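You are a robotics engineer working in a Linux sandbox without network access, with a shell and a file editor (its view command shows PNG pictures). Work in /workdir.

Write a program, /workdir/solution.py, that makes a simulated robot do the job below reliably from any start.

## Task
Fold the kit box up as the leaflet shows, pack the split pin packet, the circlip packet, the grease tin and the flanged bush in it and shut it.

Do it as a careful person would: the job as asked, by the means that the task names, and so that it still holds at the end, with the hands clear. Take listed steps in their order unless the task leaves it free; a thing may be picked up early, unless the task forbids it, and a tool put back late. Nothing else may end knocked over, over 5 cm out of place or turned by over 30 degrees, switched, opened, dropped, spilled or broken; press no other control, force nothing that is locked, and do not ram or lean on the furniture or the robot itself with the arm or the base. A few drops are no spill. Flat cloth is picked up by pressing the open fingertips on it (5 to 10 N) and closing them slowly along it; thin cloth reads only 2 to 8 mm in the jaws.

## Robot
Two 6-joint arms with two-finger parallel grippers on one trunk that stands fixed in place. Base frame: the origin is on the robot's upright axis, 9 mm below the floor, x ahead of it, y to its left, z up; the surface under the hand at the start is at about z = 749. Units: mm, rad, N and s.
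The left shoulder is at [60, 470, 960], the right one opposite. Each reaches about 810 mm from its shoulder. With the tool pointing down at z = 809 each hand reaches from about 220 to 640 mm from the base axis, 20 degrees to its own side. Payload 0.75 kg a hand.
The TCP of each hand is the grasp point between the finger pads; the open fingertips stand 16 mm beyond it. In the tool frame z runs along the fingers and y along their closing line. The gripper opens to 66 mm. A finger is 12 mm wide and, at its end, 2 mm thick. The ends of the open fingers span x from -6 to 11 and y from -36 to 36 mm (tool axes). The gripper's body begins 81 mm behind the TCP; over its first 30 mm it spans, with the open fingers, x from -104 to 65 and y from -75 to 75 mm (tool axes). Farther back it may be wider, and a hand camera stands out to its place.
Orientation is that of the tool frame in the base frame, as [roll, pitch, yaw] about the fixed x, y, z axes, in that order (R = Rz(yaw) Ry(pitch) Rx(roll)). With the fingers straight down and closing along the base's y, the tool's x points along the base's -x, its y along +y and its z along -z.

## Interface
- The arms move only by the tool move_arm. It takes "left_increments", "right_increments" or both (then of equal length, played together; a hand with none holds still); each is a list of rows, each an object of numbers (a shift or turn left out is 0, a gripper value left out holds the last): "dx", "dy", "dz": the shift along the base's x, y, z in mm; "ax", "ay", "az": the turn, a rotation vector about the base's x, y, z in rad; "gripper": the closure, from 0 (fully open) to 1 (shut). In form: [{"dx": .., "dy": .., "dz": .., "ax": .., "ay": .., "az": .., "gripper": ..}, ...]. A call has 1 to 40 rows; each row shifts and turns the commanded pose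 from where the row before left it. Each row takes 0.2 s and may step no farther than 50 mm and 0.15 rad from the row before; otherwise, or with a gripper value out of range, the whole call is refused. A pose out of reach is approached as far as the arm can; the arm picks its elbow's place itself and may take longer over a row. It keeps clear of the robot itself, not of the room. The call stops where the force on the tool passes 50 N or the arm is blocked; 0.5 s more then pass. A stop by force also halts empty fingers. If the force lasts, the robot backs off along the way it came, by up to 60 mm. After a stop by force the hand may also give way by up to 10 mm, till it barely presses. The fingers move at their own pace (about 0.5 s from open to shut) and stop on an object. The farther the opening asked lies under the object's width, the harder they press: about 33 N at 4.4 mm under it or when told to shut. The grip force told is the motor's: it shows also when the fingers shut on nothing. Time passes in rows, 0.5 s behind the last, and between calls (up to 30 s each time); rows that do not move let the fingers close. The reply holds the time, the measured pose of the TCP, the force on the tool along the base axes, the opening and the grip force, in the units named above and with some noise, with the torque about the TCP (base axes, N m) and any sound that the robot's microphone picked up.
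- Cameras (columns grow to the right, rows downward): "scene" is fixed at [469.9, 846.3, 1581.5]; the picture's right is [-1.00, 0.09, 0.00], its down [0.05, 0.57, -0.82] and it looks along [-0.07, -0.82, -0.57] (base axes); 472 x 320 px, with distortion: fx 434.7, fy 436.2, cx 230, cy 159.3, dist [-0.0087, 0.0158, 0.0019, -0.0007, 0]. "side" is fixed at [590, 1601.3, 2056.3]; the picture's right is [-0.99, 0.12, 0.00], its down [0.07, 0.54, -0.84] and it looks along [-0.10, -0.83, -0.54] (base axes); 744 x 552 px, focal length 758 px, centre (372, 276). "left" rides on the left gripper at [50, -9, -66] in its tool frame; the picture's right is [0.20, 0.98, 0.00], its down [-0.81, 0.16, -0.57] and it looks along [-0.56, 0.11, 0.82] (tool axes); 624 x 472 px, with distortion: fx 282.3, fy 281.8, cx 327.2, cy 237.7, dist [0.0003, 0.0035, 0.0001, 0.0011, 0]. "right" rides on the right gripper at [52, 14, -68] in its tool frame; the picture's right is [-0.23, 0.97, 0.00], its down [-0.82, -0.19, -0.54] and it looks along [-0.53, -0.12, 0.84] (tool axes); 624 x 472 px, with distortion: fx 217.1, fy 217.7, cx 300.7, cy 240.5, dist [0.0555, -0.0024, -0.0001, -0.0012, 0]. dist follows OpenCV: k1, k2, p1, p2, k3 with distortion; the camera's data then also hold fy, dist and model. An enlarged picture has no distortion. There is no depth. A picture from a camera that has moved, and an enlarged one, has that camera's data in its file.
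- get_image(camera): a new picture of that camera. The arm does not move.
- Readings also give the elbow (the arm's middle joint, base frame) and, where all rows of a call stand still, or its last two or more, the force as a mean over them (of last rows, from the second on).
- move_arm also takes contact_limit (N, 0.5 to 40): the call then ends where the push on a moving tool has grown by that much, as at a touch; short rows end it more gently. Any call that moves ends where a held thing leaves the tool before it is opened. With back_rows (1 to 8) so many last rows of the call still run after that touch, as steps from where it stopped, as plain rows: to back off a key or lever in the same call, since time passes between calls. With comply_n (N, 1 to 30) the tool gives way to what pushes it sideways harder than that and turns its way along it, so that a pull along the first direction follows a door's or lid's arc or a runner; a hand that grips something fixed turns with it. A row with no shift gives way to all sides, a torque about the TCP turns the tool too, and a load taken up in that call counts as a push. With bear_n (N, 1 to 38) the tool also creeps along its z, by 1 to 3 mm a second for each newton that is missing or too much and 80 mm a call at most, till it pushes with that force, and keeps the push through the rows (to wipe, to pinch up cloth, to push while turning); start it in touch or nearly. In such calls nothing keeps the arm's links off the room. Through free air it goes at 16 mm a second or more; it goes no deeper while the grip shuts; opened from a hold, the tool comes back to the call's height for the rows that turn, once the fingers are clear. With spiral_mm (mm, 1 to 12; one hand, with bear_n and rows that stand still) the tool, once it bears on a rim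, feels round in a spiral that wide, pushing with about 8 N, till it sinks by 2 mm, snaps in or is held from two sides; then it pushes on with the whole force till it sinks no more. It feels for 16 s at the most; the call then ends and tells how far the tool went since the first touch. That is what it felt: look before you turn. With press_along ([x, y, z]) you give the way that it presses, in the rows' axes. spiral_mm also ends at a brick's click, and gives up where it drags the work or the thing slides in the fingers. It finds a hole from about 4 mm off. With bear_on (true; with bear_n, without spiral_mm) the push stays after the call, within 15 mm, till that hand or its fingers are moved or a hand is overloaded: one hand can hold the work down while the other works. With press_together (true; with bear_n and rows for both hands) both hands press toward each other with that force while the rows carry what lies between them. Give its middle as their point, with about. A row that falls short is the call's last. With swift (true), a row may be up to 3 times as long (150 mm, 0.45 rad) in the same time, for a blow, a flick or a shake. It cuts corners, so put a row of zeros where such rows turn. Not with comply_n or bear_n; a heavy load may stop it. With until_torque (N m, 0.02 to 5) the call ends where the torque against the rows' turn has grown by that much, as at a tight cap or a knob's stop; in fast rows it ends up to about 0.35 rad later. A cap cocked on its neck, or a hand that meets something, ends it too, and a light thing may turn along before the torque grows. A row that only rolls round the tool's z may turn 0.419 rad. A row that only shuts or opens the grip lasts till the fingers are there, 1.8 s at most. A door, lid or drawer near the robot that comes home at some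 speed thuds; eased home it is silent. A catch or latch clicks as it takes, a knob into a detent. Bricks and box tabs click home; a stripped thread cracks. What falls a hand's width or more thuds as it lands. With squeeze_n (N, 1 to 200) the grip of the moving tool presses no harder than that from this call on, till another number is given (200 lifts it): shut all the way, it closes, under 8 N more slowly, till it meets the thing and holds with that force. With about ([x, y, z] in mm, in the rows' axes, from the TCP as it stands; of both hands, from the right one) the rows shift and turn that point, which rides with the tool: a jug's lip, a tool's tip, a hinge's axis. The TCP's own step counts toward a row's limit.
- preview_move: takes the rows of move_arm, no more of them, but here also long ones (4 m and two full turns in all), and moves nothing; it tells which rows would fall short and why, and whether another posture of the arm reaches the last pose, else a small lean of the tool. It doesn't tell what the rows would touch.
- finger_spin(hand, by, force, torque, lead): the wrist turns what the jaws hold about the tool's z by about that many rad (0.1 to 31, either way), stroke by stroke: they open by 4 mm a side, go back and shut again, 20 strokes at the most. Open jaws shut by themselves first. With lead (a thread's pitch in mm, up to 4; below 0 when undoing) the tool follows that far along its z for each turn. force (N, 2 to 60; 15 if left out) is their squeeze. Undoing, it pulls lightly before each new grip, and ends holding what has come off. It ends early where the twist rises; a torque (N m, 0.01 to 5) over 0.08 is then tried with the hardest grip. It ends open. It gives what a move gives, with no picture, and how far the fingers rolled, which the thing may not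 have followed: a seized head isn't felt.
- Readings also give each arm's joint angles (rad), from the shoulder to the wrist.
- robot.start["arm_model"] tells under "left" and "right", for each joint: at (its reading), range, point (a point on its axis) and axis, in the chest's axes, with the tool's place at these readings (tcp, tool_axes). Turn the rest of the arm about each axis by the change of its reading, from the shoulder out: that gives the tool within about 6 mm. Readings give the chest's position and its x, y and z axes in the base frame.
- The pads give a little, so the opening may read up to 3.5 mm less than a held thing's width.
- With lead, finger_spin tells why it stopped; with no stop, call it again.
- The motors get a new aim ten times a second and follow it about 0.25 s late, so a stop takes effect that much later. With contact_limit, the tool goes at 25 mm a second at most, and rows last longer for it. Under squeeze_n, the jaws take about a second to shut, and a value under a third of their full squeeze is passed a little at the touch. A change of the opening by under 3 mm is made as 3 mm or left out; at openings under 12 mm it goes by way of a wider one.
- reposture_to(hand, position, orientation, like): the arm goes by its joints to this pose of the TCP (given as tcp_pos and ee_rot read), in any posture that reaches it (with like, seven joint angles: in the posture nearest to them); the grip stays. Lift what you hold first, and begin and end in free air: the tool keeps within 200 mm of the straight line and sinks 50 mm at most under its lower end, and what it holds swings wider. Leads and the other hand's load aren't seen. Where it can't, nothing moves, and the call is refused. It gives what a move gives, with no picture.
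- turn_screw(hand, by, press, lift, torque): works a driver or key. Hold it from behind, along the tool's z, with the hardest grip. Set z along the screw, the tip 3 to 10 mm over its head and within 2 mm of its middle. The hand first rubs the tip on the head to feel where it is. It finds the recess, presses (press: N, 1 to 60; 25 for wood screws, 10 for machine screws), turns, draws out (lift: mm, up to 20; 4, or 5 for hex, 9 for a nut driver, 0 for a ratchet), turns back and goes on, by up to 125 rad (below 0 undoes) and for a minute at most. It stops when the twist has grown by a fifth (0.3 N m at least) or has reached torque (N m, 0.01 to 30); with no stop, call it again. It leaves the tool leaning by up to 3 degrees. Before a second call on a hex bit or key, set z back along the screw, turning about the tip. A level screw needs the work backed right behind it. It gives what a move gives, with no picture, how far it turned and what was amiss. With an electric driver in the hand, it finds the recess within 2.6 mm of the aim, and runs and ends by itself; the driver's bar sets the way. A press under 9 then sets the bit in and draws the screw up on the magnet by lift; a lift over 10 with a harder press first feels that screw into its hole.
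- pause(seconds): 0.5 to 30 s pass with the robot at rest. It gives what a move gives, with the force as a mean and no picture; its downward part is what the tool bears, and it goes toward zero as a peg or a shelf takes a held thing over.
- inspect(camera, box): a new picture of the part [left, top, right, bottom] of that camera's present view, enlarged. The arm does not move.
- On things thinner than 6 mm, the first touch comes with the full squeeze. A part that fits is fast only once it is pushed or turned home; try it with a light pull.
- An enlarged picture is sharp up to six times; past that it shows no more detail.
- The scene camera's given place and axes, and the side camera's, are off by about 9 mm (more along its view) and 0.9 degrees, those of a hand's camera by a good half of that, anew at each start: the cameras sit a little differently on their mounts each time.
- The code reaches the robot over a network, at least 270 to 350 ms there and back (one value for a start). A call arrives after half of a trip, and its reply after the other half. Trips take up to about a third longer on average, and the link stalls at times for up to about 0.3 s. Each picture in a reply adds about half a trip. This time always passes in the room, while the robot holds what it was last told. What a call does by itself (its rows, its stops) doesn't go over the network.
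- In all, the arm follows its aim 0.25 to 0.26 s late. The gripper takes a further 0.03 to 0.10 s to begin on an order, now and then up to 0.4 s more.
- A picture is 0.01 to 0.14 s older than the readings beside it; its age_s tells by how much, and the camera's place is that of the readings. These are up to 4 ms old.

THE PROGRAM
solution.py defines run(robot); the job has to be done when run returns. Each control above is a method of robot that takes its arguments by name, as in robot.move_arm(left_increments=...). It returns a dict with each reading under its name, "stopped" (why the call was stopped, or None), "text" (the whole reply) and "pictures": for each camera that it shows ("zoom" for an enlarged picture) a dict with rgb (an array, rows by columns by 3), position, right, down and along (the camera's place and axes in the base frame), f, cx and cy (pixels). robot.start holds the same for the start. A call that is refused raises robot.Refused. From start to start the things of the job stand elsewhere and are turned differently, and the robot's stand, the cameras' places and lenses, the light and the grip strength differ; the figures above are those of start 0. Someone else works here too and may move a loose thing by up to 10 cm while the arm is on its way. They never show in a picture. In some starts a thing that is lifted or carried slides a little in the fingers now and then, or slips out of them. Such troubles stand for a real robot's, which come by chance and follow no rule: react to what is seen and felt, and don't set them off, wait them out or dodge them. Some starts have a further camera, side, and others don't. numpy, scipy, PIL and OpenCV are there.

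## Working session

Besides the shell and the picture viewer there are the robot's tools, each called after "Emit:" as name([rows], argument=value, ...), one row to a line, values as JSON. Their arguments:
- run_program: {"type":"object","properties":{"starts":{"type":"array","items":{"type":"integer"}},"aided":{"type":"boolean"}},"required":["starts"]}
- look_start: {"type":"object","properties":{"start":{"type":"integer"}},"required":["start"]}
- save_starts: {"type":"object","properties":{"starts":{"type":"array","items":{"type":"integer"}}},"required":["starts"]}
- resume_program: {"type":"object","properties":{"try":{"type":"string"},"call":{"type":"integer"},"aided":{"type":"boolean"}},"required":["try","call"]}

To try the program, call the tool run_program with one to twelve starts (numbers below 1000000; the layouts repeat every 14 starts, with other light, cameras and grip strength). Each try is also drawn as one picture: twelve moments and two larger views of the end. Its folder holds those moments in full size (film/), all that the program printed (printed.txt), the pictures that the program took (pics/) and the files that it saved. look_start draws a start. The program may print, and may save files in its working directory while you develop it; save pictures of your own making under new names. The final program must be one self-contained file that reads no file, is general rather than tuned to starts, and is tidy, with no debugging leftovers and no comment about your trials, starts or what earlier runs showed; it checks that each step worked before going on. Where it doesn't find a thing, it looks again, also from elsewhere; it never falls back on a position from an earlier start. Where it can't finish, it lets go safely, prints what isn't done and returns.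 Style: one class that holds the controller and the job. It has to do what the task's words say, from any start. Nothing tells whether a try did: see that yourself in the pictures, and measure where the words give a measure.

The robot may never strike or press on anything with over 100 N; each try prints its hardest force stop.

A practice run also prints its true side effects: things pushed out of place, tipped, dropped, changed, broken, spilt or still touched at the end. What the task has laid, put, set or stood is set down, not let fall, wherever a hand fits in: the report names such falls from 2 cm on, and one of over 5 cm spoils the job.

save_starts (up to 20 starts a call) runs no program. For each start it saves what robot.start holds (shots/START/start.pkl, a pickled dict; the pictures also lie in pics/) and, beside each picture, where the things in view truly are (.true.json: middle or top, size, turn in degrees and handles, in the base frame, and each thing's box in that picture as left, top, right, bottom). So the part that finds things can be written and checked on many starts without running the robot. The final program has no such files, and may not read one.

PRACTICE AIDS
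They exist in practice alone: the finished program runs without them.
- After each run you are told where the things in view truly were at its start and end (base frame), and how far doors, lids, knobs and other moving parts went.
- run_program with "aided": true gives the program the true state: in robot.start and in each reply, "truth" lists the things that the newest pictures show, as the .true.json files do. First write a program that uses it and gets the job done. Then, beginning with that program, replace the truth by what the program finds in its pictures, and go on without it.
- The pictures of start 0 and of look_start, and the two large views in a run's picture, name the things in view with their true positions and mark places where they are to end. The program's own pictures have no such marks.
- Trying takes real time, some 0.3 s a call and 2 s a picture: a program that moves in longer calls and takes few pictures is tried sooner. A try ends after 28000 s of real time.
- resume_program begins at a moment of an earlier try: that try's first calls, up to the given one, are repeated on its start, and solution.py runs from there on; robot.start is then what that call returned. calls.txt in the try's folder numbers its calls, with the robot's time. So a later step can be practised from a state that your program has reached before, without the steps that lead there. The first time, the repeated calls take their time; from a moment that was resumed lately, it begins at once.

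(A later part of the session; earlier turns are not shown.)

Emit:
run_program(starts=[318,319,320,321,322,323,324,325,326,327,328,329])

```text
start 318: the program ran to its end; ended at 1656 s after 780 calls; force stops 0; side effects: none; picture: runs/125_start318/film.png
truly, at the start (base frame, mm): kit box middle [372.0, -288.0, 734.0], turned -97.0 degrees; split pin packet middle [459.0, 75.0, 745.0], turned -105.0 degrees; kit box inside top [374.0, -288.0, 735.0], turned -97.0 degrees; circlip packet middle [419.0, -6.0, 746.0], turned 93.0 degrees; grease tin middle [335.0, 110.0, 745.0], turned 121.0 degrees; flanged bush middle [297.0, 26.0, 746.0], turned 98.0 degrees; service kit tray middle [373.0, 54.0, 739.0], turned -100.0 degrees; kit box front wall middle [277.0, -276.0, 734.0], turned to -0.0 degrees (shut 90.0, open 0.0); kit box wall top middle [249.0, -273.0, 734.0], turned to -0.0 degrees (shut 90.0, open 0.0); kit box left side middle [388.0, -163.0, 734.0], turned to 0.0 degrees (shut 90.0, open 0.0); kit box left front ear middle [291.0, -151.0, 734.0], turned to -0.0 degrees (shut 90.0, open 0.0); kit box inner wall middle [222.0, -270.0, 734.0], turned to -0.0 degrees (shut 90.0, open 0.0); kit box back wall middle [468.0, -299.0, 734.0], turned to -0.0 degrees (shut 90.0, open 0.0); kit box right side middle [357.0, -413.0, 734.0], turned to 0.0 degrees (shut 90.0, open 0.0); kit box left back ear middle [483.0, -174.0, 734.0], turned to 0.0 degrees (shut 90.0, open 0.0); kit box right front ear middle [261.0, -401.0, 734.0], turned to -0.0 degrees (shut 90.0, open 0.0)
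truly, at the end (base frame, mm): kit box middle [322.0, -146.0, 734.0], turned -151.0 degrees; split pin packet middle [469.0, 83.0, 745.0], turned -103.0 degrees; kit box inside top [322.0, -148.0, 735.0], turned -151.0 degrees; circlip packet middle [430.0, 1.0, 746.0], turned 94.0 degrees; grease tin middle [344.0, 116.0, 745.0], turned 122.0 degrees; flanged bush middle [308.0, 30.0, 746.0], turned 100.0 degrees; kit box lid flap middle [423.0, -330.0, 874.0], turned to 43.8 degrees (shut 90.0, open 0.0); kit box right lid wing middle [312.0, -323.0, 824.0], turned to 99.1 degrees (shut 90.0, open 0.0); kit box lid middle [399.0, -286.0, 809.0], turned to 6.3 degrees (shut 90.0, open 0.0); kit box left lid wing middle [476.0, -232.0, 824.0], turned to 100.4 degrees (shut 90.0, open 0.0); kit box right back ear middle [291.0, -244.0, 759.0], turned to 84.8 degrees (shut 90.0, open 0.0); kit box back wall middle [366.0, -226.0, 749.0], turned to 36.7 degrees (shut 90.0, open 0.0); kit box left back ear middle [421.0, -172.0, 759.0], turned to 84.8 degrees (shut 90.0, open 0.0); kit box right side middle [233.0, -196.0, 759.0], turned to 89.2 degrees (shut 90.0, open 0.0); kit box wall top middle [288.0, -87.0, 783.0], turned to 90.9 degrees (shut 90.0, open 0.0); service kit tray middle [383.0, 61.0, 739.0], turned -98.0 degrees
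truly, parts that move: kit box front wall turns from 90 (shut) to 0 (open) degrees: -0 at the start, -1.3 to 96.2 on the way, 89.4 at the end; kit box wall top turns from 90 (shut) to 0 (open) degrees: -0 at the start, -0.1 to 97.3 on the way, 90.9 at the end; kit box left side turns from 90 (shut) to 0 (open) degrees: 0 at the start, 0 to 137.4 on the way, 89.2 at the end; kit box left front ear turns from 90 (shut) to 0 (open) degrees: -0 at the start, -7 to 137.3 on the way, 89.6 at the end; kit box inner wall turns from 90 (shut) to 0 (open) degrees: -0 at the start, -0.2 to 109.1 on the way, 88.3 at the end; kit box back wall turns from 90 (shut) to 0 (open) degrees: -0 at the start, -0.8 to 81.4 on the way, 36.7 at the end; kit box right side turns from 90 (shut) to 0 (open) degrees: 0 at the start, 0 to 143.7 on the way, 89.2 at the end; kit box left back ear turns from 90 (shut) to 0 (open) degrees: 0 at the start, -7 to 137.2 on the way, 84.8 at the end
pack part 1 of 4: no part is to be seen
pack part 1 of 4: the right hand has no room
pack part 1 of 4: the right hand has no room
pack part 1 of 4: the right hand has no room
pack part 1 of 4: the right hand has no room
pack part 1 of 4: the right hand has no room
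pack part 1 of 4: the right hand has no room
pack part 1 of 4: the right hand has no room
Not done: pack part 1 of 4, pack part 2 of 4, pack part 3 of 4, pack part 4 of 4, shut the lid

start 319: the program ran to its end; ended at 1719 s after 745 calls; force stops 0; side effects: none; picture: runs/125_start319/film.png
truly, at the start (base frame, mm): kit box middle [343.0, -208.0, 732.0], turned -101.0 degrees; split pin packet middle [404.0, 72.0, 742.0], turned 59.0 degrees; kit box inside top [345.0, -208.0, 733.0], turned -101.0 degrees; circlip packet middle [377.0, -19.0, 744.0], turned -24.0 degrees; grease tin middle [310.0, 96.0, 743.0], turned 131.0 degrees; flanged bush middle [276.0, 2.0, 743.0], turned 149.0 degrees; service kit tray middle [333.0, 54.0, 737.0], turned -103.0 degrees; kit box back wall middle [438.0, -226.0, 732.0], turned to -0.0 degrees (shut 90.0, open 0.0); kit box left front ear middle [271.0, -66.0, 732.0], turned to -0.0 degrees (shut 90.0, open 0.0); kit box left side middle [366.0, -84.0, 732.0], turned to 0.0 degrees (shut 90.0, open 0.0); kit box right side middle [320.0, -332.0, 732.0], turned to 0.0 degrees (shut 90.0, open 0.0); kit box right back ear middle [414.0, -350.0, 732.0], turned to 0.0 degrees (shut 90.0, open 0.0); kit box front wall middle [248.0, -190.0, 732.0], turned to -0.0 degrees (shut 90.0, open 0.0); kit box lid middle [527.0, -243.0, 732.0], turned to 0.0 degrees (shut 90.0, open 0.0); kit box left back ear middle [460.0, -102.0, 732.0], turned to 0.0 degrees (shut 90.0, open 0.0); kit box wall top middle [221.0, -185.0, 732.0], turned to -0.0 degrees (shut 90.0, open 0.0)
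truly, at the end (base frame, mm): kit box middle [311.0, -185.0, 732.0], turned -148.0 degrees; split pin packet middle [272.0, -223.0, 741.0], turned 128.0 degrees; kit box inside top [312.0, -186.0, 733.0], turned -148.0 degrees; circlip packet middle [363.0, -170.0, 743.0], turned 128.0 degrees; grease tin middle [304.0, -175.0, 743.0], turned -168.0 degrees; flanged bush middle [325.0, -214.0, 743.0], turned -60.0 degrees; kit box leaflet middle [725.0, -371.0, 863.0], turned -115.0 degrees; kit box back wall middle [350.0, -247.0, 756.0], turned to 87.6 degrees (shut 90.0, open 0.0)
truly, parts that move: kit box back wall turns from 90 (shut) to 0 (open) degrees: -0 at the start, -0.9 to 90.5 on the way, 87.6 at the end; kit box left front ear turns from 90 (shut) to 0 (open) degrees: -0 at the start, -27.8 to 132.5 on the way, 89.6 at the end; kit box left side turns from 90 (shut) to 0 (open) degrees: 0 at the start, 0 to 148.2 on the way, 89.5 at the end; kit box right side turns from 90 (shut) to 0 (open) degrees: 0 at the start, 0 to 148.7 on the way, 89.5 at the end; kit box right back ear turns from 90 (shut) to 0 (open) degrees: 0 at the start, -28.9 to 137.4 on the way, 89.4 at the end; kit box front wall turns from 90 (shut) to 0 (open) degrees: -0 at the start, -0.8 to 91.2 on the way, 89.4 at the end; kit box lid turns from 90 (shut) to 0 (open) degrees: 0 at the start, -0.6 to 93.8 on the way, 93.8 at the end; kit box left back ear turns from 90 (shut) to 0 (open) degrees: 0 at the start, -27.9 to 137.9 on the way, 89.4 at the end
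The box is folded, packed and shut.

start 320: the program ran to its end; ended at 494 s after 231 calls; force stops 0; side effects: none; picture: runs/125_start320/film.png
truly, at the start (base frame, mm): kit box middle [314.0, -124.0, 733.0], turned -106.0 degrees; split pin packet middle [493.0, 189.0, 745.0], turned -153.0 degrees; kit box inside top [316.0, -125.0, 734.0], turned -106.0 degrees; circlip packet middle [491.0, 112.0, 744.0], turned 10.0 degrees; grease tin middle [369.0, 119.0, 743.0], turned 94.0 degrees; flanged bush middle [357.0, 216.0, 744.0], turned -6.0 degrees; service kit tray middle [431.0, 165.0, 738.0], turned -92.0 degrees; kit box front wall middle [222.0, -97.0, 733.0], turned to -0.0 degrees (shut 90.0, open 0.0); kit box wall top middle [195.0, -89.0, 733.0], turned to -0.0 degrees (shut 90.0, open 0.0); kit box left side middle [350.0, -3.0, 733.0], turned to 0.0 degrees (shut 90.0, open 0.0); kit box left front ear middle [256.0, 24.0, 733.0], turned to -0.0 degrees (shut 90.0, open 0.0); kit box inner wall middle [169.0, -81.0, 733.0], turned to -0.0 degrees (shut 90.0, open 0.0); kit box back wall middle [407.0, -151.0, 733.0], turned to -0.0 degrees (shut 90.0, open 0.0); kit box left back ear middle [442.0, -30.0, 733.0], turned to 0.0 degrees (shut 90.0, open 0.0); kit box right side middle [279.0, -245.0, 733.0], turned to 0.0 degrees (shut 90.0, open 0.0); kit box right front ear middle [185.0, -218.0, 733.0], turned to -0.0 degrees (shut 90.0, open 0.0)
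truly, at the end (base frame, mm): kit box middle [390.0, -207.0, 733.0], turned -144.0 degrees; split pin packet middle [493.0, 189.0, 745.0], turned -153.0 degrees; kit box inside top [391.0, -208.0, 734.0], turned -144.0 degrees; circlip packet middle [491.0, 112.0, 744.0], turned 10.0 degrees; grease tin middle [369.0, 119.0, 743.0], turned 94.0 degrees; flanged bush middle [357.0, 216.0, 744.0], turned -6.0 degrees; kit box right back ear middle [372.0, -311.0, 759.0], turned to 79.9 degrees (shut 90.0, open 0.0); kit box right side middle [307.0, -267.0, 757.0], turned to 86.4 degrees (shut 90.0, open 0.0); kit box right lid wing middle [409.0, -429.0, 733.0], turned to 0.3 degrees (shut 90.0, open 0.0); kit box back wall middle [447.0, -285.0, 733.0], turned to -0.2 degrees (shut 90.0, open 0.0); kit box lid middle [500.0, -358.0, 733.0], turned to 0.2 degrees (shut 90.0, open 0.0); service kit tray middle [431.0, 165.0, 738.0], turned -92.0 degrees; kit box right front ear middle [247.0, -191.0, 757.0], turned to -7.2 degrees (shut 90.0, open 0.0); kit box lid flap middle [551.0, -428.0, 733.0], turned to 0.0 degrees (shut 90.0, open 0.0); kit box left back ear middle [533.0, -221.0, 757.0], turned to -8.5 degrees (shut 90.0, open 0.0); kit box left side middle [474.0, -146.0, 757.0], turned to 85.9 degrees (shut 90.0, open 0.0)
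truly, parts that move: kit box front wall turns from 90 (shut) to 0 (open) degrees: -0 at the start, -0 to 0.4 on the way, 0.1 at the end; kit box wall top turns from 90 (shut) to 0 (open) degrees: -0 at the start, -0 to 0.1 on the way, 0.1 at the end; kit box left side turns from 90 (shut) to 0 (open) degrees: 0 at the start, 0 to 145.6 on the way, 85.9 at the end; kit box left front ear turns from 90 (shut) to 0 (open) degrees: -0 at the start, -20.9 to -0 on the way, -8.5 at the end; kit box inner wall turns from 90 (shut) to 0 (open) degrees: -0 at the start, -0 to -0 on the way, -0 at the end; kit box back wall turns from 90 (shut) to 0 (open) degrees: -0 at the start, -0.6 to 0.6 on the way, -0.2 at the end; kit box left back ear turns from 90 (shut) to 0 (open) degrees: 0 at the start, -21.2 to 0 on the way, -8.5 at the end; kit box right side turns from 90 (shut) to 0 (open) degrees: 0 at the start, 0 to 146.6 on the way, 86.4 at the end
fold the left back ear: 321 is not a number from 0 to 320
fold the left back ear: 321 is not a number from 0 to 320
fold the left back ear: 321 is not a number from 0 to 320
fold the left back ear: 321 is not a number from 0 to 320
Not done: fold the left back ear, fold the right front ear, fold the left front ear, crease the front wall, lock the front wall, fold the right wing, fold the left wing, raise the back wall, pack part 1 of 4, pack part 2 of 4, pack part 3 of 4, pack part 4 of 4, shut the lid

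start 321: the program ran to its end; ended at 1700 s after 757 calls; force stops 0; side effects: none; picture: runs/125_start321/film.png
truly, at the start (base frame, mm): kit box middle [362.0, -285.0, 732.0], turned -101.0 degrees; split pin packet middle [444.0, 26.0, 744.0], turned -66.0 degrees; kit box inside top [364.0, -285.0, 733.0], turned -101.0 degrees; circlip packet middle [462.0, -73.0, 743.0], turned 149.0 degrees; grease tin middle [371.0, 33.0, 743.0], turned -152.0 degrees; flanged bush middle [349.0, -57.0, 743.0], turned -143.0 degrees; service kit tray middle [405.0, -4.0, 737.0], turned -95.0 degrees; kit box front wall middle [268.0, -265.0, 732.0], turned to -0.0 degrees (shut 90.0, open 0.0); kit box left side middle [387.0, -161.0, 732.0], turned to 0.0 degrees (shut 90.0, open 0.0); kit box left front ear middle [292.0, -142.0, 732.0], turned to -0.0 degrees (shut 90.0, open 0.0); kit box wall top middle [241.0, -260.0, 732.0], turned to -0.0 degrees (shut 90.0, open 0.0); kit box inner wall middle [214.0, -254.0, 732.0], turned to -0.0 degrees (shut 90.0, open 0.0); kit box back wall middle [457.0, -304.0, 732.0], turned to -0.0 degrees (shut 90.0, open 0.0); kit box left back ear middle [481.0, -180.0, 732.0], turned to 0.0 degrees (shut 90.0, open 0.0); kit box right side middle [337.0, -408.0, 732.0], turned to 0.0 degrees (shut 90.0, open 0.0); kit box right front ear middle [242.0, -389.0, 732.0], turned to -0.0 degrees (shut 90.0, open 0.0)
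truly, at the end (base frame, mm): kit box middle [324.0, -239.0, 732.0], turned -128.0 degrees; split pin packet middle [362.0, -203.0, 743.0], turned -31.0 degrees; kit box inside top [325.0, -240.0, 733.0], turned -128.0 degrees; circlip packet middle [291.0, -286.0, 742.0], turned -36.0 degrees; grease tin middle [307.0, -227.0, 742.0], turned -48.0 degrees; flanged bush middle [347.0, -261.0, 742.0], turned -130.0 degrees; kit box right back ear middle [333.0, -340.0, 756.0], turned to 89.4 degrees (shut 90.0, open 0.0); kit box lid middle [330.0, -244.0, 781.0], turned to 91.8 degrees (shut 90.0, open 0.0); kit box right lid wing middle [270.0, -316.0, 763.0], turned to 98.9 degrees (shut 90.0, open 0.0); kit box back wall middle [382.0, -284.0, 756.0], turned to 87.4 degrees (shut 90.0, open 0.0); kit box right side middle [262.0, -320.0, 756.0], turned to 89.5 degrees (shut 90.0, open 0.0); kit box wall top middle [270.0, -198.0, 781.0], turned to 91.9 degrees (shut 90.0, open 0.0); kit box left back ear middle [423.0, -222.0, 756.0], turned to 89.4 degrees (shut 90.0, open 0.0); kit box right front ear middle [226.0, -255.0, 756.0], turned to 89.6 degrees (shut 90.0, open 0.0); kit box lid flap middle [276.0, -203.0, 762.0], turned to 87.7 degrees (shut 90.0, open 0.0); kit box inner wall middle [273.0, -200.0, 756.0], turned to 87.3 degrees (shut 90.0, open 0.0)
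truly, parts that move: kit box front wall turns from 90 (shut) to 0 (open) degrees: -0 at the start, -0.5 to 91.2 on the way, 89.4 at the end; kit box left side turns from 90 (shut) to 0 (open) degrees: 0 at the start, 0 to 144.1 on the way, 89.5 at the end; kit box left front ear turns from 90 (shut) to 0 (open) degrees: -0 at the start, -17.6 to 135.7 on the way, 89.6 at the end; kit box wall top turns from 90 (shut) to 0 (open) degrees: -0 at the start, -0.1 to 98.1 on the way, 91.9 at the end; kit box inner wall turns from 90 (shut) to 0 (open) degrees: -0 at the start, -0.2 to 109.7 on the way, 87.3 at the end; kit box back wall turns from 90 (shut) to 0 (open) degrees: -0 at the start, -0.8 to 90.5 on the way, 87.4 at the end; kit box left back ear turns from 90 (shut) to 0 (open) degrees: 0 at the start, -17.8 to 138 on the way, 89.4 at the end; kit box right side turns from 90 (shut) to 0 (open) degrees: 0 at the start, 0 to 144.4 on the way, 89.5 at the end
The box is folded, packed and shut.

start 322: the program ran to its end; ended at 661 s after 293 calls; force stops 0; side effects: none; picture: runs/125_start322/film.png
truly, at the start (base frame, mm): kit box middle [269.0, -138.0, 750.0], turned -136.0 degrees; split pin packet middle [563.0, -13.0, 761.0], turned -57.0 degrees; kit box inside top [270.0, -139.0, 752.0], turned -136.0 degrees; circlip packet middle [510.0, -68.0, 761.0], turned -140.0 degrees; grease tin middle [493.0, 52.0, 761.0], turned -48.0 degrees; flanged bush middle [419.0, 29.0, 762.0], turned 90.0 degrees; kit box back wall middle [336.0, -207.0, 750.0], turned to -0.0 degrees (shut 90.0, open 0.0); kit box lid middle [399.0, -273.0, 750.0], turned to 0.0 degrees (shut 90.0, open 0.0); kit box left back ear middle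 [426.0, -120.0, 750.0], turned to 0.0 degrees (shut 90.0, open 0.0); kit box left lid wing middle [484.0, -195.0, 750.0], turned to 0.0 degrees (shut 90.0, open 0.0); kit box left side middle [360.0, -51.0, 750.0], turned to 0.0 degrees (shut 90.0, open 0.0); kit box right back ear middle [244.0, -294.0, 750.0], turned to 0.0 degrees (shut 90.0, open 0.0); kit box lid flap middle [458.0, -336.0, 750.0], turned to 0.0 degrees (shut 90.0, open 0.0); kit box right lid wing middle [317.0, -355.0, 750.0], turned to 0.0 degrees (shut 90.0, open 0.0); kit box right side middle [178.0, -225.0, 750.0], turned to 0.0 degrees (shut 90.0, open 0.0); kit box front wall middle [202.0, -68.0, 750.0], turned to -0.0 degrees (shut 90.0, open 0.0)
truly, at the end (base frame, mm): kit box middle [365.0, -174.0, 750.0], turned -135.0 degrees; split pin packet middle [563.0, -13.0, 761.0], turned -57.0 degrees; kit box inside top [367.0, -175.0, 752.0], turned -135.0 degrees; circlip packet middle [510.0, -68.0, 761.0], turned -140.0 degrees; grease tin middle [493.0, 52.0, 761.0], turned -48.0 degrees; flanged bush middle [419.0, 29.0, 762.0], turned 90.0 degrees; kit box inner wall middle [258.0, -67.0, 750.0], turned to 0.3 degrees (shut 90.0, open 0.0); kit box left front ear middle [366.0, -70.0, 777.0], turned to 79.1 degrees (shut 90.0, open 0.0); kit box wall top middle [278.0, -86.0, 750.0], turned to 0.2 degrees (shut 90.0, open 0.0); kit box right front ear middle [260.0, -175.0, 778.0], turned to 79.9 degrees (shut 90.0, open 0.0); kit box left side middle [438.0, -101.0, 775.0], turned to 86.7 degrees (shut 90.0, open 0.0); kit box front wall middle [297.0, -106.0, 750.0], turned to -0.6 degrees (shut 90.0, open 0.0); kit box left back ear middle [471.0, -172.0, 776.0], turned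 to 79.9 degrees (shut 90.0, open 0.0); kit box right side middle [292.0, -248.0, 775.0], turned to 84.4 degrees (shut 90.0, open 0.0); service kit tray middle [506.0, 17.0, 755.0], turned -134.0 degrees; kit box right back ear middle [363.0, -280.0, 777.0], turned to 79.7 degrees (shut 90.0, open 0.0)
truly, parts that move: kit box back wall turns from 90 (shut) to 0 (open) degrees: -0 at the start, -0.4 to 0.5 on the way, 0 at the end; kit box lid turns from 90 (shut) to 0 (open) degrees: 0 at the start, 0 to 0.1 on the way, 0 at the end; kit box left back ear turns from 90 (shut) to 0 (open) degrees: 0 at the start, -26.8 to 138 on the way, 79.9 at the end; kit box left lid wing turns from 90 (shut) to 0 (open) degrees: 0 at the start, 0 to 0.2 on the way, 0.2 at the end; kit box left side turns from 90 (shut) to 0 (open) degrees: 0 at the start, 0 to 147.4 on the way, 86.7 at the end; kit box right back ear turns from 90 (shut) to 0 (open) degrees: 0 at the start, -27.8 to 137.6 on the way, 79.7 at the end; kit box lid flap turns from 90 (shut) to 0 (open) degrees: 0 at the start, 0 to 0 on the way, -0 at the end; kit box right lid wing turns from 90 (shut) to 0 (open) degrees: 0 at the start, 0 to 0.4 on the way, 0.4 at the end
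crease the front wall: the left hand has no free way
crease the front wall: the left hand has no free way
crease the front wall: the left hand has no free way
letting go: the left hand cannot reach
crease the front wall: the left hand has no free way
letting go: the left hand cannot reach
letting go: the left hand cannot reach
letting go: the right hand cannot reach
letting go: the right hand cannot reach
the left hand has no free way
Not done: crease the front wall, lock the front wall, fold the right wing, fold the left wing, raise the back wall, pack part 1 of 4, pack part 2 of 4, pack part 3 of 4, pack part 4 of 4, shut the lid

start 323: the program ran to its end; ended at 1612 s after 739 calls; force stops 0; side effects: none; picture: runs/125_start323/film.png
truly, at the start (base frame, mm): kit box middle [300.0, -205.0, 748.0], turned -140.0 degrees; split pin packet middle [506.0, 13.0, 759.0], turned 25.0 degrees; kit box inside top [301.0, -207.0, 749.0], turned -140.0 degrees; circlip packet middle [454.0, -49.0, 759.0], turned 122.0 degrees; grease tin middle [459.0, 66.0, 759.0], turned -58.0 degrees; flanged bush middle [370.0, 21.0, 758.0], turned 106.0 degrees; kit box left front ear middle [334.0, -50.0, 748.0], turned to -0.0 degrees (shut 90.0, open 0.0); service kit tray middle [453.0, 21.0, 753.0], turned -146.0 degrees; kit box back wall middle [362.0, -279.0, 748.0], turned to -0.0 degrees (shut 90.0, open 0.0); kit box left side middle [397.0, -124.0, 748.0], turned to 0.0 degrees (shut 90.0, open 0.0); kit box left back ear middle [458.0, -198.0, 748.0], turned to 0.0 degrees (shut 90.0, open 0.0); kit box inner wall middle [203.0, -89.0, 748.0], turned to -0.0 degrees (shut 90.0, open 0.0); kit box wall top middle [220.0, -110.0, 748.0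], turned to -0.0 degrees (shut 90.0, open 0.0); kit box front wall middle [238.0, -131.0, 748.0], turned to -0.0 degrees (shut 90.0, open 0.0); kit box lid middle [420.0, -349.0, 748.0], turned to 0.0 degrees (shut 90.0, open 0.0); kit box left lid wing middle [511.0, -277.0, 748.0], turned to 0.0 degrees (shut 90.0, open 0.0)
truly, at the end (base frame, mm): kit box middle [313.0, -181.0, 748.0], turned -145.0 degrees; split pin packet middle [276.0, -223.0, 758.0], turned 131.0 degrees; kit box inside top [314.0, -183.0, 749.0], turned -145.0 degrees; circlip packet middle [364.0, -166.0, 759.0], turned 122.0 degrees; grease tin middle [299.0, -166.0, 758.0], turned 31.0 degrees; flanged bush middle [329.0, -209.0, 758.0], turned 19.0 degrees; kit box right back ear middle [291.0, -280.0, 772.0], turned to 89.4 degrees (shut 90.0, open 0.0); kit box back wall middle [354.0, -241.0, 772.0], turned to 87.5 degrees (shut 90.0, open 0.0); kit box lid middle [317.0, -187.0, 797.0], turned to 92.6 degrees (shut 90.0, open 0.0); kit box right lid wing middle [238.0, -238.0, 778.0], turned to 99.5 degrees (shut 90.0, open 0.0); kit box right side middle [229.0, -239.0, 772.0], turned to 89.4 degrees (shut 90.0, open 0.0); kit box left back ear middle [413.0, -195.0, 772.0], turned to 89.4 degrees (shut 90.0, open 0.0); kit box wall top middle [274.0, -125.0, 797.0], turned to 91.4 degrees (shut 90.0, open 0.0); kit box left lid wing middle [392.0, -131.0, 778.0], turned to 100.3 degrees (shut 90.0, open 0.0); kit box lid flap middle [278.0, -132.0, 776.0], turned to 87.0 degrees (shut 90.0, open 0.0); kit box left side middle [396.0, -123.0, 772.0], turned to 89.4 degrees (shut 90.0, open 0.0)
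truly, parts that move: kit box left front ear turns from 90 (shut) to 0 (open) degrees: -0 at the start, -22.3 to 135.8 on the way, 89.6 at the end; kit box back wall turns from 90 (shut) to 0 (open) degrees: -0 at the start, -0.7 to 90.5 on the way, 87.5 at the end; kit box left side turns from 90 (shut) to 0 (open) degrees: 0 at the start, 0 to 146.1 on the way, 89.4 at the end; kit box left back ear turns from 90 (shut) to 0 (open) degrees: 0 at the start, -22.6 to 137.9 on the way, 89.4 at the end; kit box inner wall turns from 90 (shut) to 0 (open) degrees: -0 at the start, -0 to 115.2 on the way, 87.8 at the end; kit box wall top turns from 90 (shut) to 0 (open) degrees: -0 at the start, -0.1 to 96.8 on the way, 91.4 at the end; kit box front wall turns from 90 (shut) to 0 (open) degrees: -0 at the start, -1.8 to 90.7 on the way, 89.4 at the end; kit box lid turns from 90 (shut) to 0 (open) degrees: 0 at the start, -0.7 to 92.6 on the way, 92.6 at the end
The box is folded, packed and shut.

start 324: the program ran to its end; ended at 1839 s after 889 calls; force stops 0; side effects: none; picture: runs/125_start324/film.png
truly, at the start (base frame, mm): kit box middle [290.0, -85.0, 749.0], turned -145.0 degrees; split pin packet middle [536.0, 150.0, 761.0], turned 52.0 degrees; kit box inside top [291.0, -86.0, 751.0], turned -145.0 degrees; circlip packet middle [494.0, 91.0, 761.0], turned -48.0 degrees; grease tin middle [477.0, 223.0, 760.0], turned 92.0 degrees; flanged bush middle [405.0, 114.0, 760.0], turned 146.0 degrees; service kit tray middle [470.0, 144.0, 754.0], turned -133.0 degrees; kit box left front ear middle [337.0, 67.0, 749.0], turned to -0.0 degrees (shut 90.0, open 0.0); kit box left side middle [393.0, -12.0, 749.0], turned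 to 0.0 degrees (shut 90.0, open 0.0); kit box front wall middle [234.0, -6.0, 749.0], turned to -0.0 degrees (shut 90.0, open 0.0); kit box inner wall middle [202.0, 39.0, 749.0], turned to -0.0 degrees (shut 90.0, open 0.0); kit box back wall middle [345.0, -164.0, 749.0], turned to -0.0 degrees (shut 90.0, open 0.0); kit box wall top middle [218.0, 17.0, 749.0], turned to -0.0 degrees (shut 90.0, open 0.0); kit box right side middle [186.0, -157.0, 749.0], turned to 0.0 degrees (shut 90.0, open 0.0); kit box right back ear middle [242.0, -236.0, 749.0], turned to 0.0 degrees (shut 90.0, open 0.0); kit box left back ear middle [448.0, -91.0, 749.0], turned to 0.0 degrees (shut 90.0, open 0.0)
truly, at the end (base frame, mm): kit box middle [361.0, -87.0, 749.0], turned -144.0 degrees; split pin packet middle [408.0, -58.0, 760.0], turned 127.0 degrees; kit box inside top [362.0, -89.0, 751.0], turned -144.0 degrees; circlip packet middle [320.0, -126.0, 760.0], turned 126.0 degrees; grease tin middle [381.0, -115.0, 760.0], turned -99.0 degrees; flanged bush middle [350.0, -68.0, 760.0], turned -95.0 degrees; kit box right back ear middle [341.0, -186.0, 774.0], turned to 89.4 degrees (shut 90.0, open 0.0); kit box leaflet middle [566.0, -571.0, 880.0], turned -136.0 degrees; kit box right lid wing middle [288.0, -146.0, 779.0], turned to 99.0 degrees (shut 90.0, open 0.0); kit box back wall middle [404.0, -146.0, 774.0], turned to 87.5 degrees (shut 90.0, open 0.0); kit box right side middle [279.0, -147.0, 774.0], turned to 89.4 degrees (shut 90.0, open 0.0); service kit tray middle [470.0, 144.0, 754.0], turned -133.0 degrees; kit box lid middle [365.0, -93.0, 797.0], turned to 93.6 degrees (shut 90.0, open 0.0); kit box left back ear middle [461.0, -99.0, 774.0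], turned to 89.4 degrees (shut 90.0, open 0.0); kit box left front ear middle [380.0, 11.0, 774.0], turned to 89.6 degrees (shut 90.0, open 0.0); kit box wall top middle [321.0, -32.0, 798.0], turned to 90.0 degrees (shut 90.0, open 0.0)
truly, parts that move: kit box left front ear turns from 90 (shut) to 0 (open) degrees: -0 at the start, -12.1 to 137.5 on the way, 89.6 at the end; kit box left side turns from 90 (shut) to 0 (open) degrees: 0 at the start, 0 to 142 on the way, 89.4 at the end; kit box front wall turns from 90 (shut) to 0 (open) degrees: -0 at the start, -1.5 to 90.5 on the way, 89.4 at the end; kit box inner wall turns from 90 (shut) to 0 (open) degrees: -0 at the start, -0 to 108 on the way, 89.2 at the end; kit box back wall turns from 90 (shut) to 0 (open) degrees: -0 at the start, -0.7 to 90.4 on the way, 87.5 at the end; kit box wall top turns from 90 (shut) to 0 (open) degrees: -0 at the start, -0 to 98.3 on the way, 90 at the end; kit box right side turns from 90 (shut) to 0 (open) degrees: 0 at the start, 0 to 146.8 on the way, 89.4 at the end; kit box right back ear turns from 90 (shut) to 0 (open) degrees: 0 at the start, -24.4 to 137.3 on the way, 89.4 at the end
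pack part 3 of 4: the left hand has no hold
pack part 3 of 4: the right hand has no hold
The box is folded, packed and shut.

start 325: the program ran to its end; ended at 1730 s after 780 calls; force stops 0; side effects: none; picture: runs/125_start325/film.png
truly, at the start (base frame, mm): kit box middle [308.0, -150.0, 736.0], turned -95.0 degrees; split pin packet middle [407.0, 177.0, 747.0], turned 70.0 degrees; kit box inside top [309.0, -150.0, 737.0], turned -95.0 degrees; circlip packet middle [417.0, 73.0, 747.0], turned -16.0 degrees; grease tin middle [333.0, 55.0, 747.0], turned -41.0 degrees; flanged bush middle [296.0, 137.0, 747.0], turned 53.0 degrees; service kit tray middle [354.0, 123.0, 741.0], turned -80.0 degrees; kit box back wall middle [404.0, -158.0, 736.0], turned to -0.0 degrees (shut 90.0, open 0.0); kit box left side middle [318.0, -24.0, 736.0], turned to 0.0 degrees (shut 90.0, open 0.0); kit box front wall middle [212.0, -142.0, 736.0], turned to -0.0 degrees (shut 90.0, open 0.0); kit box left back ear middle [413.0, -32.0, 736.0], turned to 0.0 degrees (shut 90.0, open 0.0); kit box wall top middle [184.0, -140.0, 736.0], turned to -0.0 degrees (shut 90.0, open 0.0); kit box left front ear middle [221.0, -16.0, 736.0], turned to -0.0 degrees (shut 90.0, open 0.0); kit box right side middle [297.0, -276.0, 736.0], turned to 0.0 degrees (shut 90.0, open 0.0); kit box lid middle [494.0, -165.0, 736.0], turned to -0.0 degrees (shut 90.0, open 0.0); kit box inner wall middle [157.0, -137.0, 736.0], turned to -0.0 degrees (shut 90.0, open 0.0)
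truly, at the end (base frame, mm): kit box middle [364.0, -106.0, 736.0], turned -156.0 degrees; split pin packet middle [316.0, -130.0, 746.0], turned 113.0 degrees; kit box inside top [365.0, -107.0, 737.0], turned -156.0 degrees; circlip packet middle [415.0, -88.0, 746.0], turned 114.0 degrees; grease tin middle [354.0, -88.0, 746.0], turned 19.0 degrees; flanged bush middle [376.0, -134.0, 746.0], turned -97.0 degrees; kit box right back ear middle [325.0, -199.0, 761.0], turned to 89.4 degrees (shut 90.0, open 0.0); kit box back wall middle [394.0, -172.0, 760.0], turned to 87.5 degrees (shut 90.0, open 0.0); service kit tray middle [354.0, 123.0, 741.0], turned -81.0 degrees; kit box right lid wing middle [280.0, -149.0, 766.0], turned to 99.3 degrees (shut 90.0, open 0.0); kit box lid middle [367.0, -112.0, 784.0], turned to 93.2 degrees (shut 90.0, open 0.0); kit box right side middle [271.0, -148.0, 760.0], turned to 89.4 degrees (shut 90.0, open 0.0); kit box left back ear middle [460.0, -137.0, 761.0], turned to 89.4 degrees (shut 90.0, open 0.0); kit box wall top middle [336.0, -43.0, 785.0], turned to 89.5 degrees (shut 90.0, open 0.0); kit box right front ear middle [270.0, -73.0, 761.0], turned to 89.6 degrees (shut 90.0, open 0.0); kit box left lid wing middle [451.0, -71.0, 766.0], turned to 100.2 degrees (shut 90.0, open 0.0)
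truly, parts that move: kit box back wall turns from 90 (shut) to 0 (open) degrees: -0 at the start, -0.9 to 90.4 on the way, 87.5 at the end; kit box left side turns from 90 (shut) to 0 (open) degrees: 0 at the start, 0 to 144.6 on the way, 89.4 at the end; kit box front wall turns from 90 (shut) to 0 (open) degrees: -0 at the start, -0.1 to 91.3 on the way, 89.4 at the end; kit box left back ear turns from 90 (shut) to 0 (open) degrees: 0 at the start, -18.7 to 138.1 on the way, 89.4 at the end; kit box wall top turns from 90 (shut) to 0 (open) degrees: -0 at the start, -0.1 to 96.9 on the way, 89.5 at the end; kit box left front ear turns from 90 (shut) to 0 (open) degrees: -0 at the start, -18.5 to 137.2 on the way, 89.6 at the end; kit box right side turns from 90 (shut) to 0 (open) degrees: 0 at the start, 0 to 146.1 on the way, 89.4 at the end; kit box lid turns from 90 (shut) to 0 (open) degrees: -0 at the start, -0.9 to 93.2 on the way, 93.2 at the end
pack part 4 of 4: the left hand has no hold
The box is folded, packed and shut.

start 326: the program ran to its end; ended at 1773 s after 825 calls; force stops 0; side effects: none; picture: runs/125_start326/film.png
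truly, at the start (base frame, mm): kit box middle [301.0, -158.0, 740.0], turned -121.0 degrees; split pin packet middle [557.0, 77.0, 751.0], turned 38.0 degrees; kit box inside top [303.0, -159.0, 741.0], turned -121.0 degrees; circlip packet middle [501.0, 16.0, 751.0], turned -132.0 degrees; grease tin middle [454.0, 165.0, 751.0], turned 116.0 degrees; flanged bush middle [426.0, 80.0, 752.0], turned -53.0 degrees; kit box left front ear middle [284.0, 0.0, 740.0], turned to -0.0 degrees (shut 90.0, open 0.0); kit box back wall middle [383.0, -209.0, 740.0], turned to -0.0 degrees (shut 90.0, open 0.0); service kit tray middle [481.0, 81.0, 745.0], turned -135.0 degrees; kit box left side middle [367.0, -51.0, 740.0], turned to 0.0 degrees (shut 90.0, open 0.0); kit box front wall middle [219.0, -108.0, 740.0], turned to -0.0 degrees (shut 90.0, open 0.0); kit box left back ear middle [449.0, -101.0, 740.0], turned to 0.0 degrees (shut 90.0, open 0.0); kit box wall top middle [195.0, -93.0, 740.0], turned to -0.0 degrees (shut 90.0, open 0.0); kit box right side middle [235.0, -266.0, 740.0], turned to 0.0 degrees (shut 90.0, open 0.0); kit box inner wall middle [172.0, -79.0, 740.0], turned to -0.0 degrees (shut 90.0, open 0.0); kit box right back ear middle [317.0, -316.0, 740.0], turned to 0.0 degrees (shut 90.0, open 0.0)
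truly, at the end (base frame, mm): kit box middle [328.0, -107.0, 740.0], turned -153.0 degrees; split pin packet middle [281.0, -135.0, 750.0], turned -69.0 degrees; kit box inside top [329.0, -109.0, 741.0], turned -153.0 degrees; circlip packet middle [374.0, -86.0, 750.0], turned 121.0 degrees; grease tin middle [341.0, -136.0, 750.0], turned -9.0 degrees; flanged bush middle [318.0, -87.0, 751.0], turned 22.0 degrees; kit box right back ear middle [293.0, -202.0, 765.0], turned to 89.4 degrees (shut 90.0, open 0.0); kit box back wall middle [361.0, -172.0, 764.0], turned to 87.4 degrees (shut 90.0, open 0.0); kit box lid middle [332.0, -114.0, 790.0], turned to 91.5 degrees (shut 90.0, open 0.0); kit box right lid wing middle [246.0, -153.0, 772.0], turned to 98.7 degrees (shut 90.0, open 0.0); kit box leaflet middle [547.0, -610.0, 871.0], turned -140.0 degrees; kit box right side middle [237.0, -153.0, 764.0], turned to 89.1 degrees (shut 90.0, open 0.0); kit box left back ear middle [426.0, -135.0, 765.0], turned to 89.4 degrees (shut 90.0, open 0.0); service kit tray middle [481.0, 81.0, 745.0], turned -135.0 degrees; kit box left lid wing middle [414.0, -68.0, 772.0], turned to 99.4 degrees (shut 90.0, open 0.0); kit box wall top middle [298.0, -46.0, 789.0], turned to 86.9 degrees (shut 90.0, open 0.0)
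truly, parts that move: kit box left front ear turns from 90 (shut) to 0 (open) degrees: -0 at the start, -15.8 to 137.1 on the way, 89.6 at the end; kit box back wall turns from 90 (shut) to 0 (open) degrees: -0 at the start, -0.7 to 90.5 on the way, 87.4 at the end; kit box left side turns from 90 (shut) to 0 (open) degrees: 0 at the start, 0 to 143.4 on the way, 89.1 at the end; kit box front wall turns from 90 (shut) to 0 (open) degrees: -0 at the start, -0.2 to 90.6 on the way, 89.4 at the end; kit box left back ear turns from 90 (shut) to 0 (open) degrees: 0 at the start, -16.2 to 137.7 on the way, 89.4 at the end; kit box wall top turns from 90 (shut) to 0 (open) degrees: -0 at the start, -0.1 to 98.3 on the way, 86.9 at the end; kit box right side turns from 90 (shut) to 0 (open) degrees: 0 at the start, 0 to 144.9 on the way, 89.1 at the end; kit box inner wall turns from 90 (shut) to 0 (open) degrees: -0 at the start, -0 to 111 on the way, 92.2 at the end
fold the left side: the right hand has no hold
The box is folded, packed and shut.

start 327: the program ran to its end; ended at 1594 s after 751 calls; force stops 0; side effects: none; picture: runs/125_start327/film.png
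truly, at the start (base frame, mm): kit box middle [402.0, -78.0, 745.0], turned -121.0 degrees; split pin packet middle [548.0, 155.0, 755.0], turned -171.0 degrees; kit box inside top [403.0, -78.0, 746.0], turned -121.0 degrees; circlip packet middle [515.0, 91.0, 755.0], turned -79.0 degrees; grease tin middle [466.0, 187.0, 755.0], turned -158.0 degrees; flanged bush middle [432.0, 129.0, 756.0], turned -48.0 degrees; kit box right side middle [336.0, -185.0, 745.0], turned to 0.0 degrees (shut 90.0, open 0.0); kit box right front ear middle [253.0, -135.0, 745.0], turned to -0.0 degrees (shut 90.0, open 0.0); kit box front wall middle [319.0, -28.0, 745.0], turned to -0.0 degrees (shut 90.0, open 0.0); kit box wall top middle [295.0, -13.0, 745.0], turned to -0.0 degrees (shut 90.0, open 0.0); kit box right back ear middle [418.0, -235.0, 745.0], turned to 0.0 degrees (shut 90.0, open 0.0); kit box inner wall middle [272.0, 1.0, 745.0], turned to -0.0 degrees (shut 90.0, open 0.0); kit box back wall middle [484.0, -128.0, 745.0], turned to -0.0 degrees (shut 90.0, open 0.0); kit box left front ear middle [384.0, 81.0, 745.0], turned to -0.0 degrees (shut 90.0, open 0.0); kit box left side middle [467.0, 30.0, 745.0], turned to 0.0 degrees (shut 90.0, open 0.0); kit box right lid wing middle [504.0, -275.0, 745.0], turned to 0.0 degrees (shut 90.0, open 0.0)
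truly, at the end (base frame, mm): kit box middle [307.0, -93.0, 745.0], turned -148.0 degrees; split pin packet middle [271.0, -132.0, 755.0], turned 122.0 degrees; kit box inside top [308.0, -94.0, 746.0], turned -148.0 degrees; circlip packet middle [354.0, -65.0, 755.0], turned -52.0 degrees; grease tin middle [322.0, -118.0, 755.0], turned 70.0 degrees; flanged bush middle [297.0, -74.0, 756.0], turned 16.0 degrees; kit box right back ear middle [281.0, -190.0, 769.0], turned to 89.4 degrees (shut 90.0, open 0.0); kit box back wall middle [346.0, -154.0, 769.0], turned to 87.5 degrees (shut 90.0, open 0.0); kit box right lid wing middle [230.0, -146.0, 775.0], turned to 98.7 degrees (shut 90.0, open 0.0); kit box lid middle [311.0, -99.0, 793.0], turned to 92.9 degrees (shut 90.0, open 0.0); kit box right side middle [221.0, -147.0, 769.0], turned to 89.3 degrees (shut 90.0, open 0.0); kit box left back ear middle [407.0, -111.0, 769.0], turned to 89.4 degrees (shut 90.0, open 0.0); kit box leaflet middle [681.0, -495.0, 876.0], turned -123.0 degrees; kit box left lid wing middle [389.0, -47.0, 775.0], turned to 100.5 degrees (shut 90.0, open 0.0); kit box wall top middle [271.0, -35.0, 794.0], turned to 90.6 degrees (shut 90.0, open 0.0); kit box right front ear middle [210.0, -73.0, 770.0], turned to 89.6 degrees (shut 90.0, open 0.0)
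truly, parts that move: kit box right side turns from 90 (shut) to 0 (open) degrees: 0 at the start, 0 to 144.2 on the way, 89.3 at the end; kit box right front ear turns from 90 (shut) to 0 (open) degrees: -0 at the start, -17.5 to 136.5 on the way, 89.6 at the end; kit box front wall turns from 90 (shut) to 0 (open) degrees: -0 at the start, -1.5 to 91.8 on the way, 89.4 at the end; kit box wall top turns from 90 (shut) to 0 (open) degrees: -0 at the start, -0.1 to 98.4 on the way, 90.6 at the end; kit box right back ear turns from 90 (shut) to 0 (open) degrees: 0 at the start, -17.8 to 137.1 on the way, 89.4 at the end; kit box inner wall turns from 90 (shut) to 0 (open) degrees: -0 at the start, -0 to 109.9 on the way, 88.6 at the end; kit box back wall turns from 90 (shut) to 0 (open) degrees: -0 at the start, -0.4 to 90.5 on the way, 87.5 at the end; kit box left front ear turns from 90 (shut) to 0 (open) degrees: -0 at the start, -19.3 to 136.3 on the way, 89.6 at the end
The box is folded, packed and shut.

start 328: the program ran to its end; ended at 2016 s after 902 calls; force stops 0; side effects: kit box front is still touched; picture: runs/125_start328/film.png
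truly, at the start (base frame, mm): kit box middle [302.0, -199.0, 747.0], turned -142.0 degrees; split pin packet middle [549.0, 12.0, 758.0], turned 42.0 degrees; kit box inside top [303.0, -200.0, 748.0], turned -142.0 degrees; circlip packet middle [476.0, -65.0, 758.0], turned 83.0 degrees; grease tin middle [420.0, 16.0, 758.0], turned 122.0 degrees; flanged bush middle [469.0, 54.0, 758.0], turned 75.0 degrees; kit box front wall middle [243.0, -122.0, 747.0], turned to -0.0 degrees (shut 90.0, open 0.0); kit box left front ear middle [342.0, -44.0, 747.0], turned to -0.0 degrees (shut 90.0, open 0.0); service kit tray middle [469.0, 11.0, 752.0], turned -135.0 degrees; kit box left side middle [402.0, -121.0, 747.0], turned to 0.0 degrees (shut 90.0, open 0.0); kit box wall top middle [226.0, -100.0, 747.0], turned to -0.0 degrees (shut 90.0, open 0.0); kit box inner wall middle [210.0, -79.0, 747.0], turned to -0.0 degrees (shut 90.0, open 0.0); kit box back wall middle [361.0, -275.0, 747.0], turned to -0.0 degrees (shut 90.0, open 0.0); kit box left back ear middle [461.0, -197.0, 747.0], turned to 0.0 degrees (shut 90.0, open 0.0); kit box right side middle [203.0, -276.0, 747.0], turned to 0.0 degrees (shut 90.0, open 0.0); kit box right back ear middle [261.0, -351.0, 747.0], turned to 0.0 degrees (shut 90.0, open 0.0)
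truly, at the end (base frame, mm): kit box middle [298.0, -202.0, 747.0], turned -132.0 degrees; split pin packet middle [273.0, -245.0, 757.0], turned 143.0 degrees; kit box inside top [299.0, -203.0, 748.0], turned -132.0 degrees; circlip packet middle [336.0, -169.0, 757.0], turned -36.0 degrees; grease tin middle [328.0, -222.0, 757.0], turned -33.0 degrees; flanged bush middle [279.0, -188.0, 757.0], turned 153.0 degrees; kit box right back ear middle [299.0, -302.0, 771.0], turned to 89.4 degrees (shut 90.0, open 0.0); kit box back wall middle [352.0, -250.0, 772.0], turned to 87.5 degrees (shut 90.0, open 0.0); kit box lid middle [303.0, -206.0, 795.0], turned to 93.0 degrees (shut 90.0, open 0.0); kit box right lid wing middle [238.0, -274.0, 777.0], turned to 99.1 degrees (shut 90.0, open 0.0); kit box right side middle [230.0, -277.0, 772.0], turned to 90.1 degrees (shut 90.0, open 0.0); kit box left back ear middle [398.0, -192.0, 772.0], turned to 89.4 degrees (shut 90.0, open 0.0); kit box wall top middle [247.0, -156.0, 796.0], turned to 92.6 degrees (shut 90.0, open 0.0); kit box lid flap middle [253.0, -161.0, 775.0], turned to 86.6 degrees (shut 90.0, open 0.0); kit box left lid wing middle [364.0, -135.0, 777.0], turned to 99.6 degrees (shut 90.0, open 0.0); kit box inner wall middle [249.0, -158.0, 772.0], turned to 86.6 degrees (shut 90.0, open 0.0)
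truly, parts that move: kit box front wall turns from 90 (shut) to 0 (open) degrees: -0 at the start, -0.6 to 91 on the way, 89.4 at the end; kit box left front ear turns from 90 (shut) to 0 (open) degrees: -0 at the start, -13.4 to 135.9 on the way, 89.6 at the end; kit box left side turns from 90 (shut) to 0 (open) degrees: 0 at the start, 0 to 140.7 on the way, 89.5 at the end; kit box wall top turns from 90 (shut) to 0 (open) degrees: -0 at the start, -0.2 to 98.2 on the way, 92.6 at the end; kit box inner wall turns from 90 (shut) to 0 (open) degrees: -0 at the start, -0 to 108.3 on the way, 86.6 at the end; kit box back wall turns from 90 (shut) to 0 (open) degrees: -0 at the start, -0.8 to 90.5 on the way, 87.5 at the end; kit box left back ear turns from 90 (shut) to 0 (open) degrees: 0 at the start, -13.4 to 138.3 on the way, 89.4 at the end; kit box right side turns from 90 (shut) to 0 (open) degrees: 0 at the start, 0 to 139.5 on the way, 90.1 at the end
fold the left front ear: the left hand fell short
letting go: the left hand fell short
fold the left front ear: the left hand fell short
The box is folded, packed and shut.

start 329: the program ran to its end; ended at 1630 s after 714 calls; force stops 0; side effects: none; picture: runs/125_start329/film.png
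truly, at the start (base frame, mm): kit box middle [355.0, -266.0, 735.0], turned -106.0 degrees; split pin packet middle [442.0, 47.0, 747.0], turned -49.0 degrees; kit box inside top [356.0, -266.0, 736.0], turned -106.0 degrees; circlip packet middle [422.0, -54.0, 746.0], turned -52.0 degrees; grease tin middle [349.0, 63.0, 746.0], turned 75.0 degrees; flanged bush middle [318.0, -21.0, 747.0], turned -143.0 degrees; kit box right back ear middle [413.0, -413.0, 735.0], turned to 0.0 degrees (shut 90.0, open 0.0); kit box back wall middle [447.0, -292.0, 735.0], turned to -0.0 degrees (shut 90.0, open 0.0); kit box right side middle [320.0, -387.0, 735.0], turned to 0.0 degrees (shut 90.0, open 0.0); kit box right lid wing middle [506.0, -429.0, 735.0], turned to 0.0 degrees (shut 90.0, open 0.0); kit box lid middle [535.0, -317.0, 735.0], turned to 0.0 degrees (shut 90.0, open 0.0); service kit tray middle [393.0, 4.0, 740.0], turned -103.0 degrees; kit box right front ear middle [227.0, -360.0, 735.0], turned to -0.0 degrees (shut 90.0, open 0.0); kit box front wall middle [262.0, -239.0, 735.0], turned to -0.0 degrees (shut 90.0, open 0.0); kit box lid flap middle [618.0, -340.0, 735.0], turned to 0.0 degrees (shut 90.0, open 0.0); kit box left back ear middle [481.0, -170.0, 735.0], turned to 0.0 degrees (shut 90.0, open 0.0)
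truly, at the end (base frame, mm): kit box middle [335.0, -234.0, 735.0], turned -129.0 degrees; split pin packet middle [313.0, -284.0, 746.0], turned 141.0 degrees; kit box inside top [336.0, -235.0, 736.0], turned -129.0 degrees; circlip packet middle [370.0, -197.0, 745.0], turned -33.0 degrees; grease tin middle [318.0, -222.0, 745.0], turned 153.0 degrees; flanged bush middle [356.0, -253.0, 746.0], turned 11.0 degrees; kit box right back ear middle [341.0, -335.0, 760.0], turned to 89.4 degrees (shut 90.0, open 0.0); kit box right lid wing middle [278.0, -310.0, 766.0], turned to 98.6 degrees (shut 90.0, open 0.0); kit box lid middle [340.0, -238.0, 784.0], turned to 92.5 degrees (shut 90.0, open 0.0); kit box right side middle [271.0, -313.0, 760.0], turned to 89.7 degrees (shut 90.0, open 0.0); kit box back wall middle [391.0, -280.0, 760.0], turned to 87.5 degrees (shut 90.0, open 0.0); kit box wall top middle [281.0, -191.0, 784.0], turned to 93.9 degrees (shut 90.0, open 0.0); kit box right front ear middle [236.0, -247.0, 760.0], turned to 89.6 degrees (shut 90.0, open 0.0); kit box left back ear middle [435.0, -220.0, 760.0], turned to 89.4 degrees (shut 90.0, open 0.0); kit box lid flap middle [288.0, -196.0, 764.0], turned to 87.1 degrees (shut 90.0, open 0.0); kit box inner wall middle [284.0, -193.0, 759.0], turned to 85.3 degrees (shut 90.0, open 0.0)
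truly, parts that move: kit box right back ear turns from 90 (shut) to 0 (open) degrees: 0 at the start, -13.3 to 137.5 on the way, 89.4 at the end; kit box back wall turns from 90 (shut) to 0 (open) degrees: -0 at the start, -0.9 to 90.5 on the way, 87.5 at the end; kit box right side turns from 90 (shut) to 0 (open) degrees: 0 at the start, 0 to 142.7 on the way, 89.7 at the end; kit box right lid wing turns from 90 (shut) to 0 (open) degrees: 0 at the start, 0 to 172 on the way, 98.6 at the end; kit box lid turns from 90 (shut) to 0 (open) degrees: 0 at the start, -1.4 to 92.5 on the way, 92.5 at the end; kit box right front ear turns from 90 (shut) to 0 (open) degrees: -0 at the start, -13.1 to 138.6 on the way, 89.6 at the end; kit box front wall turns from 90 (shut) to 0 (open) degrees: -0 at the start, -0.4 to 91.6 on the way, 89.4 at the end; kit box lid flap turns from 90 (shut) to 0 (open) degrees: 0 at the start, 0 to 112.4 on the way, 87.1 at the end
The box is folded, packed and shut.
```

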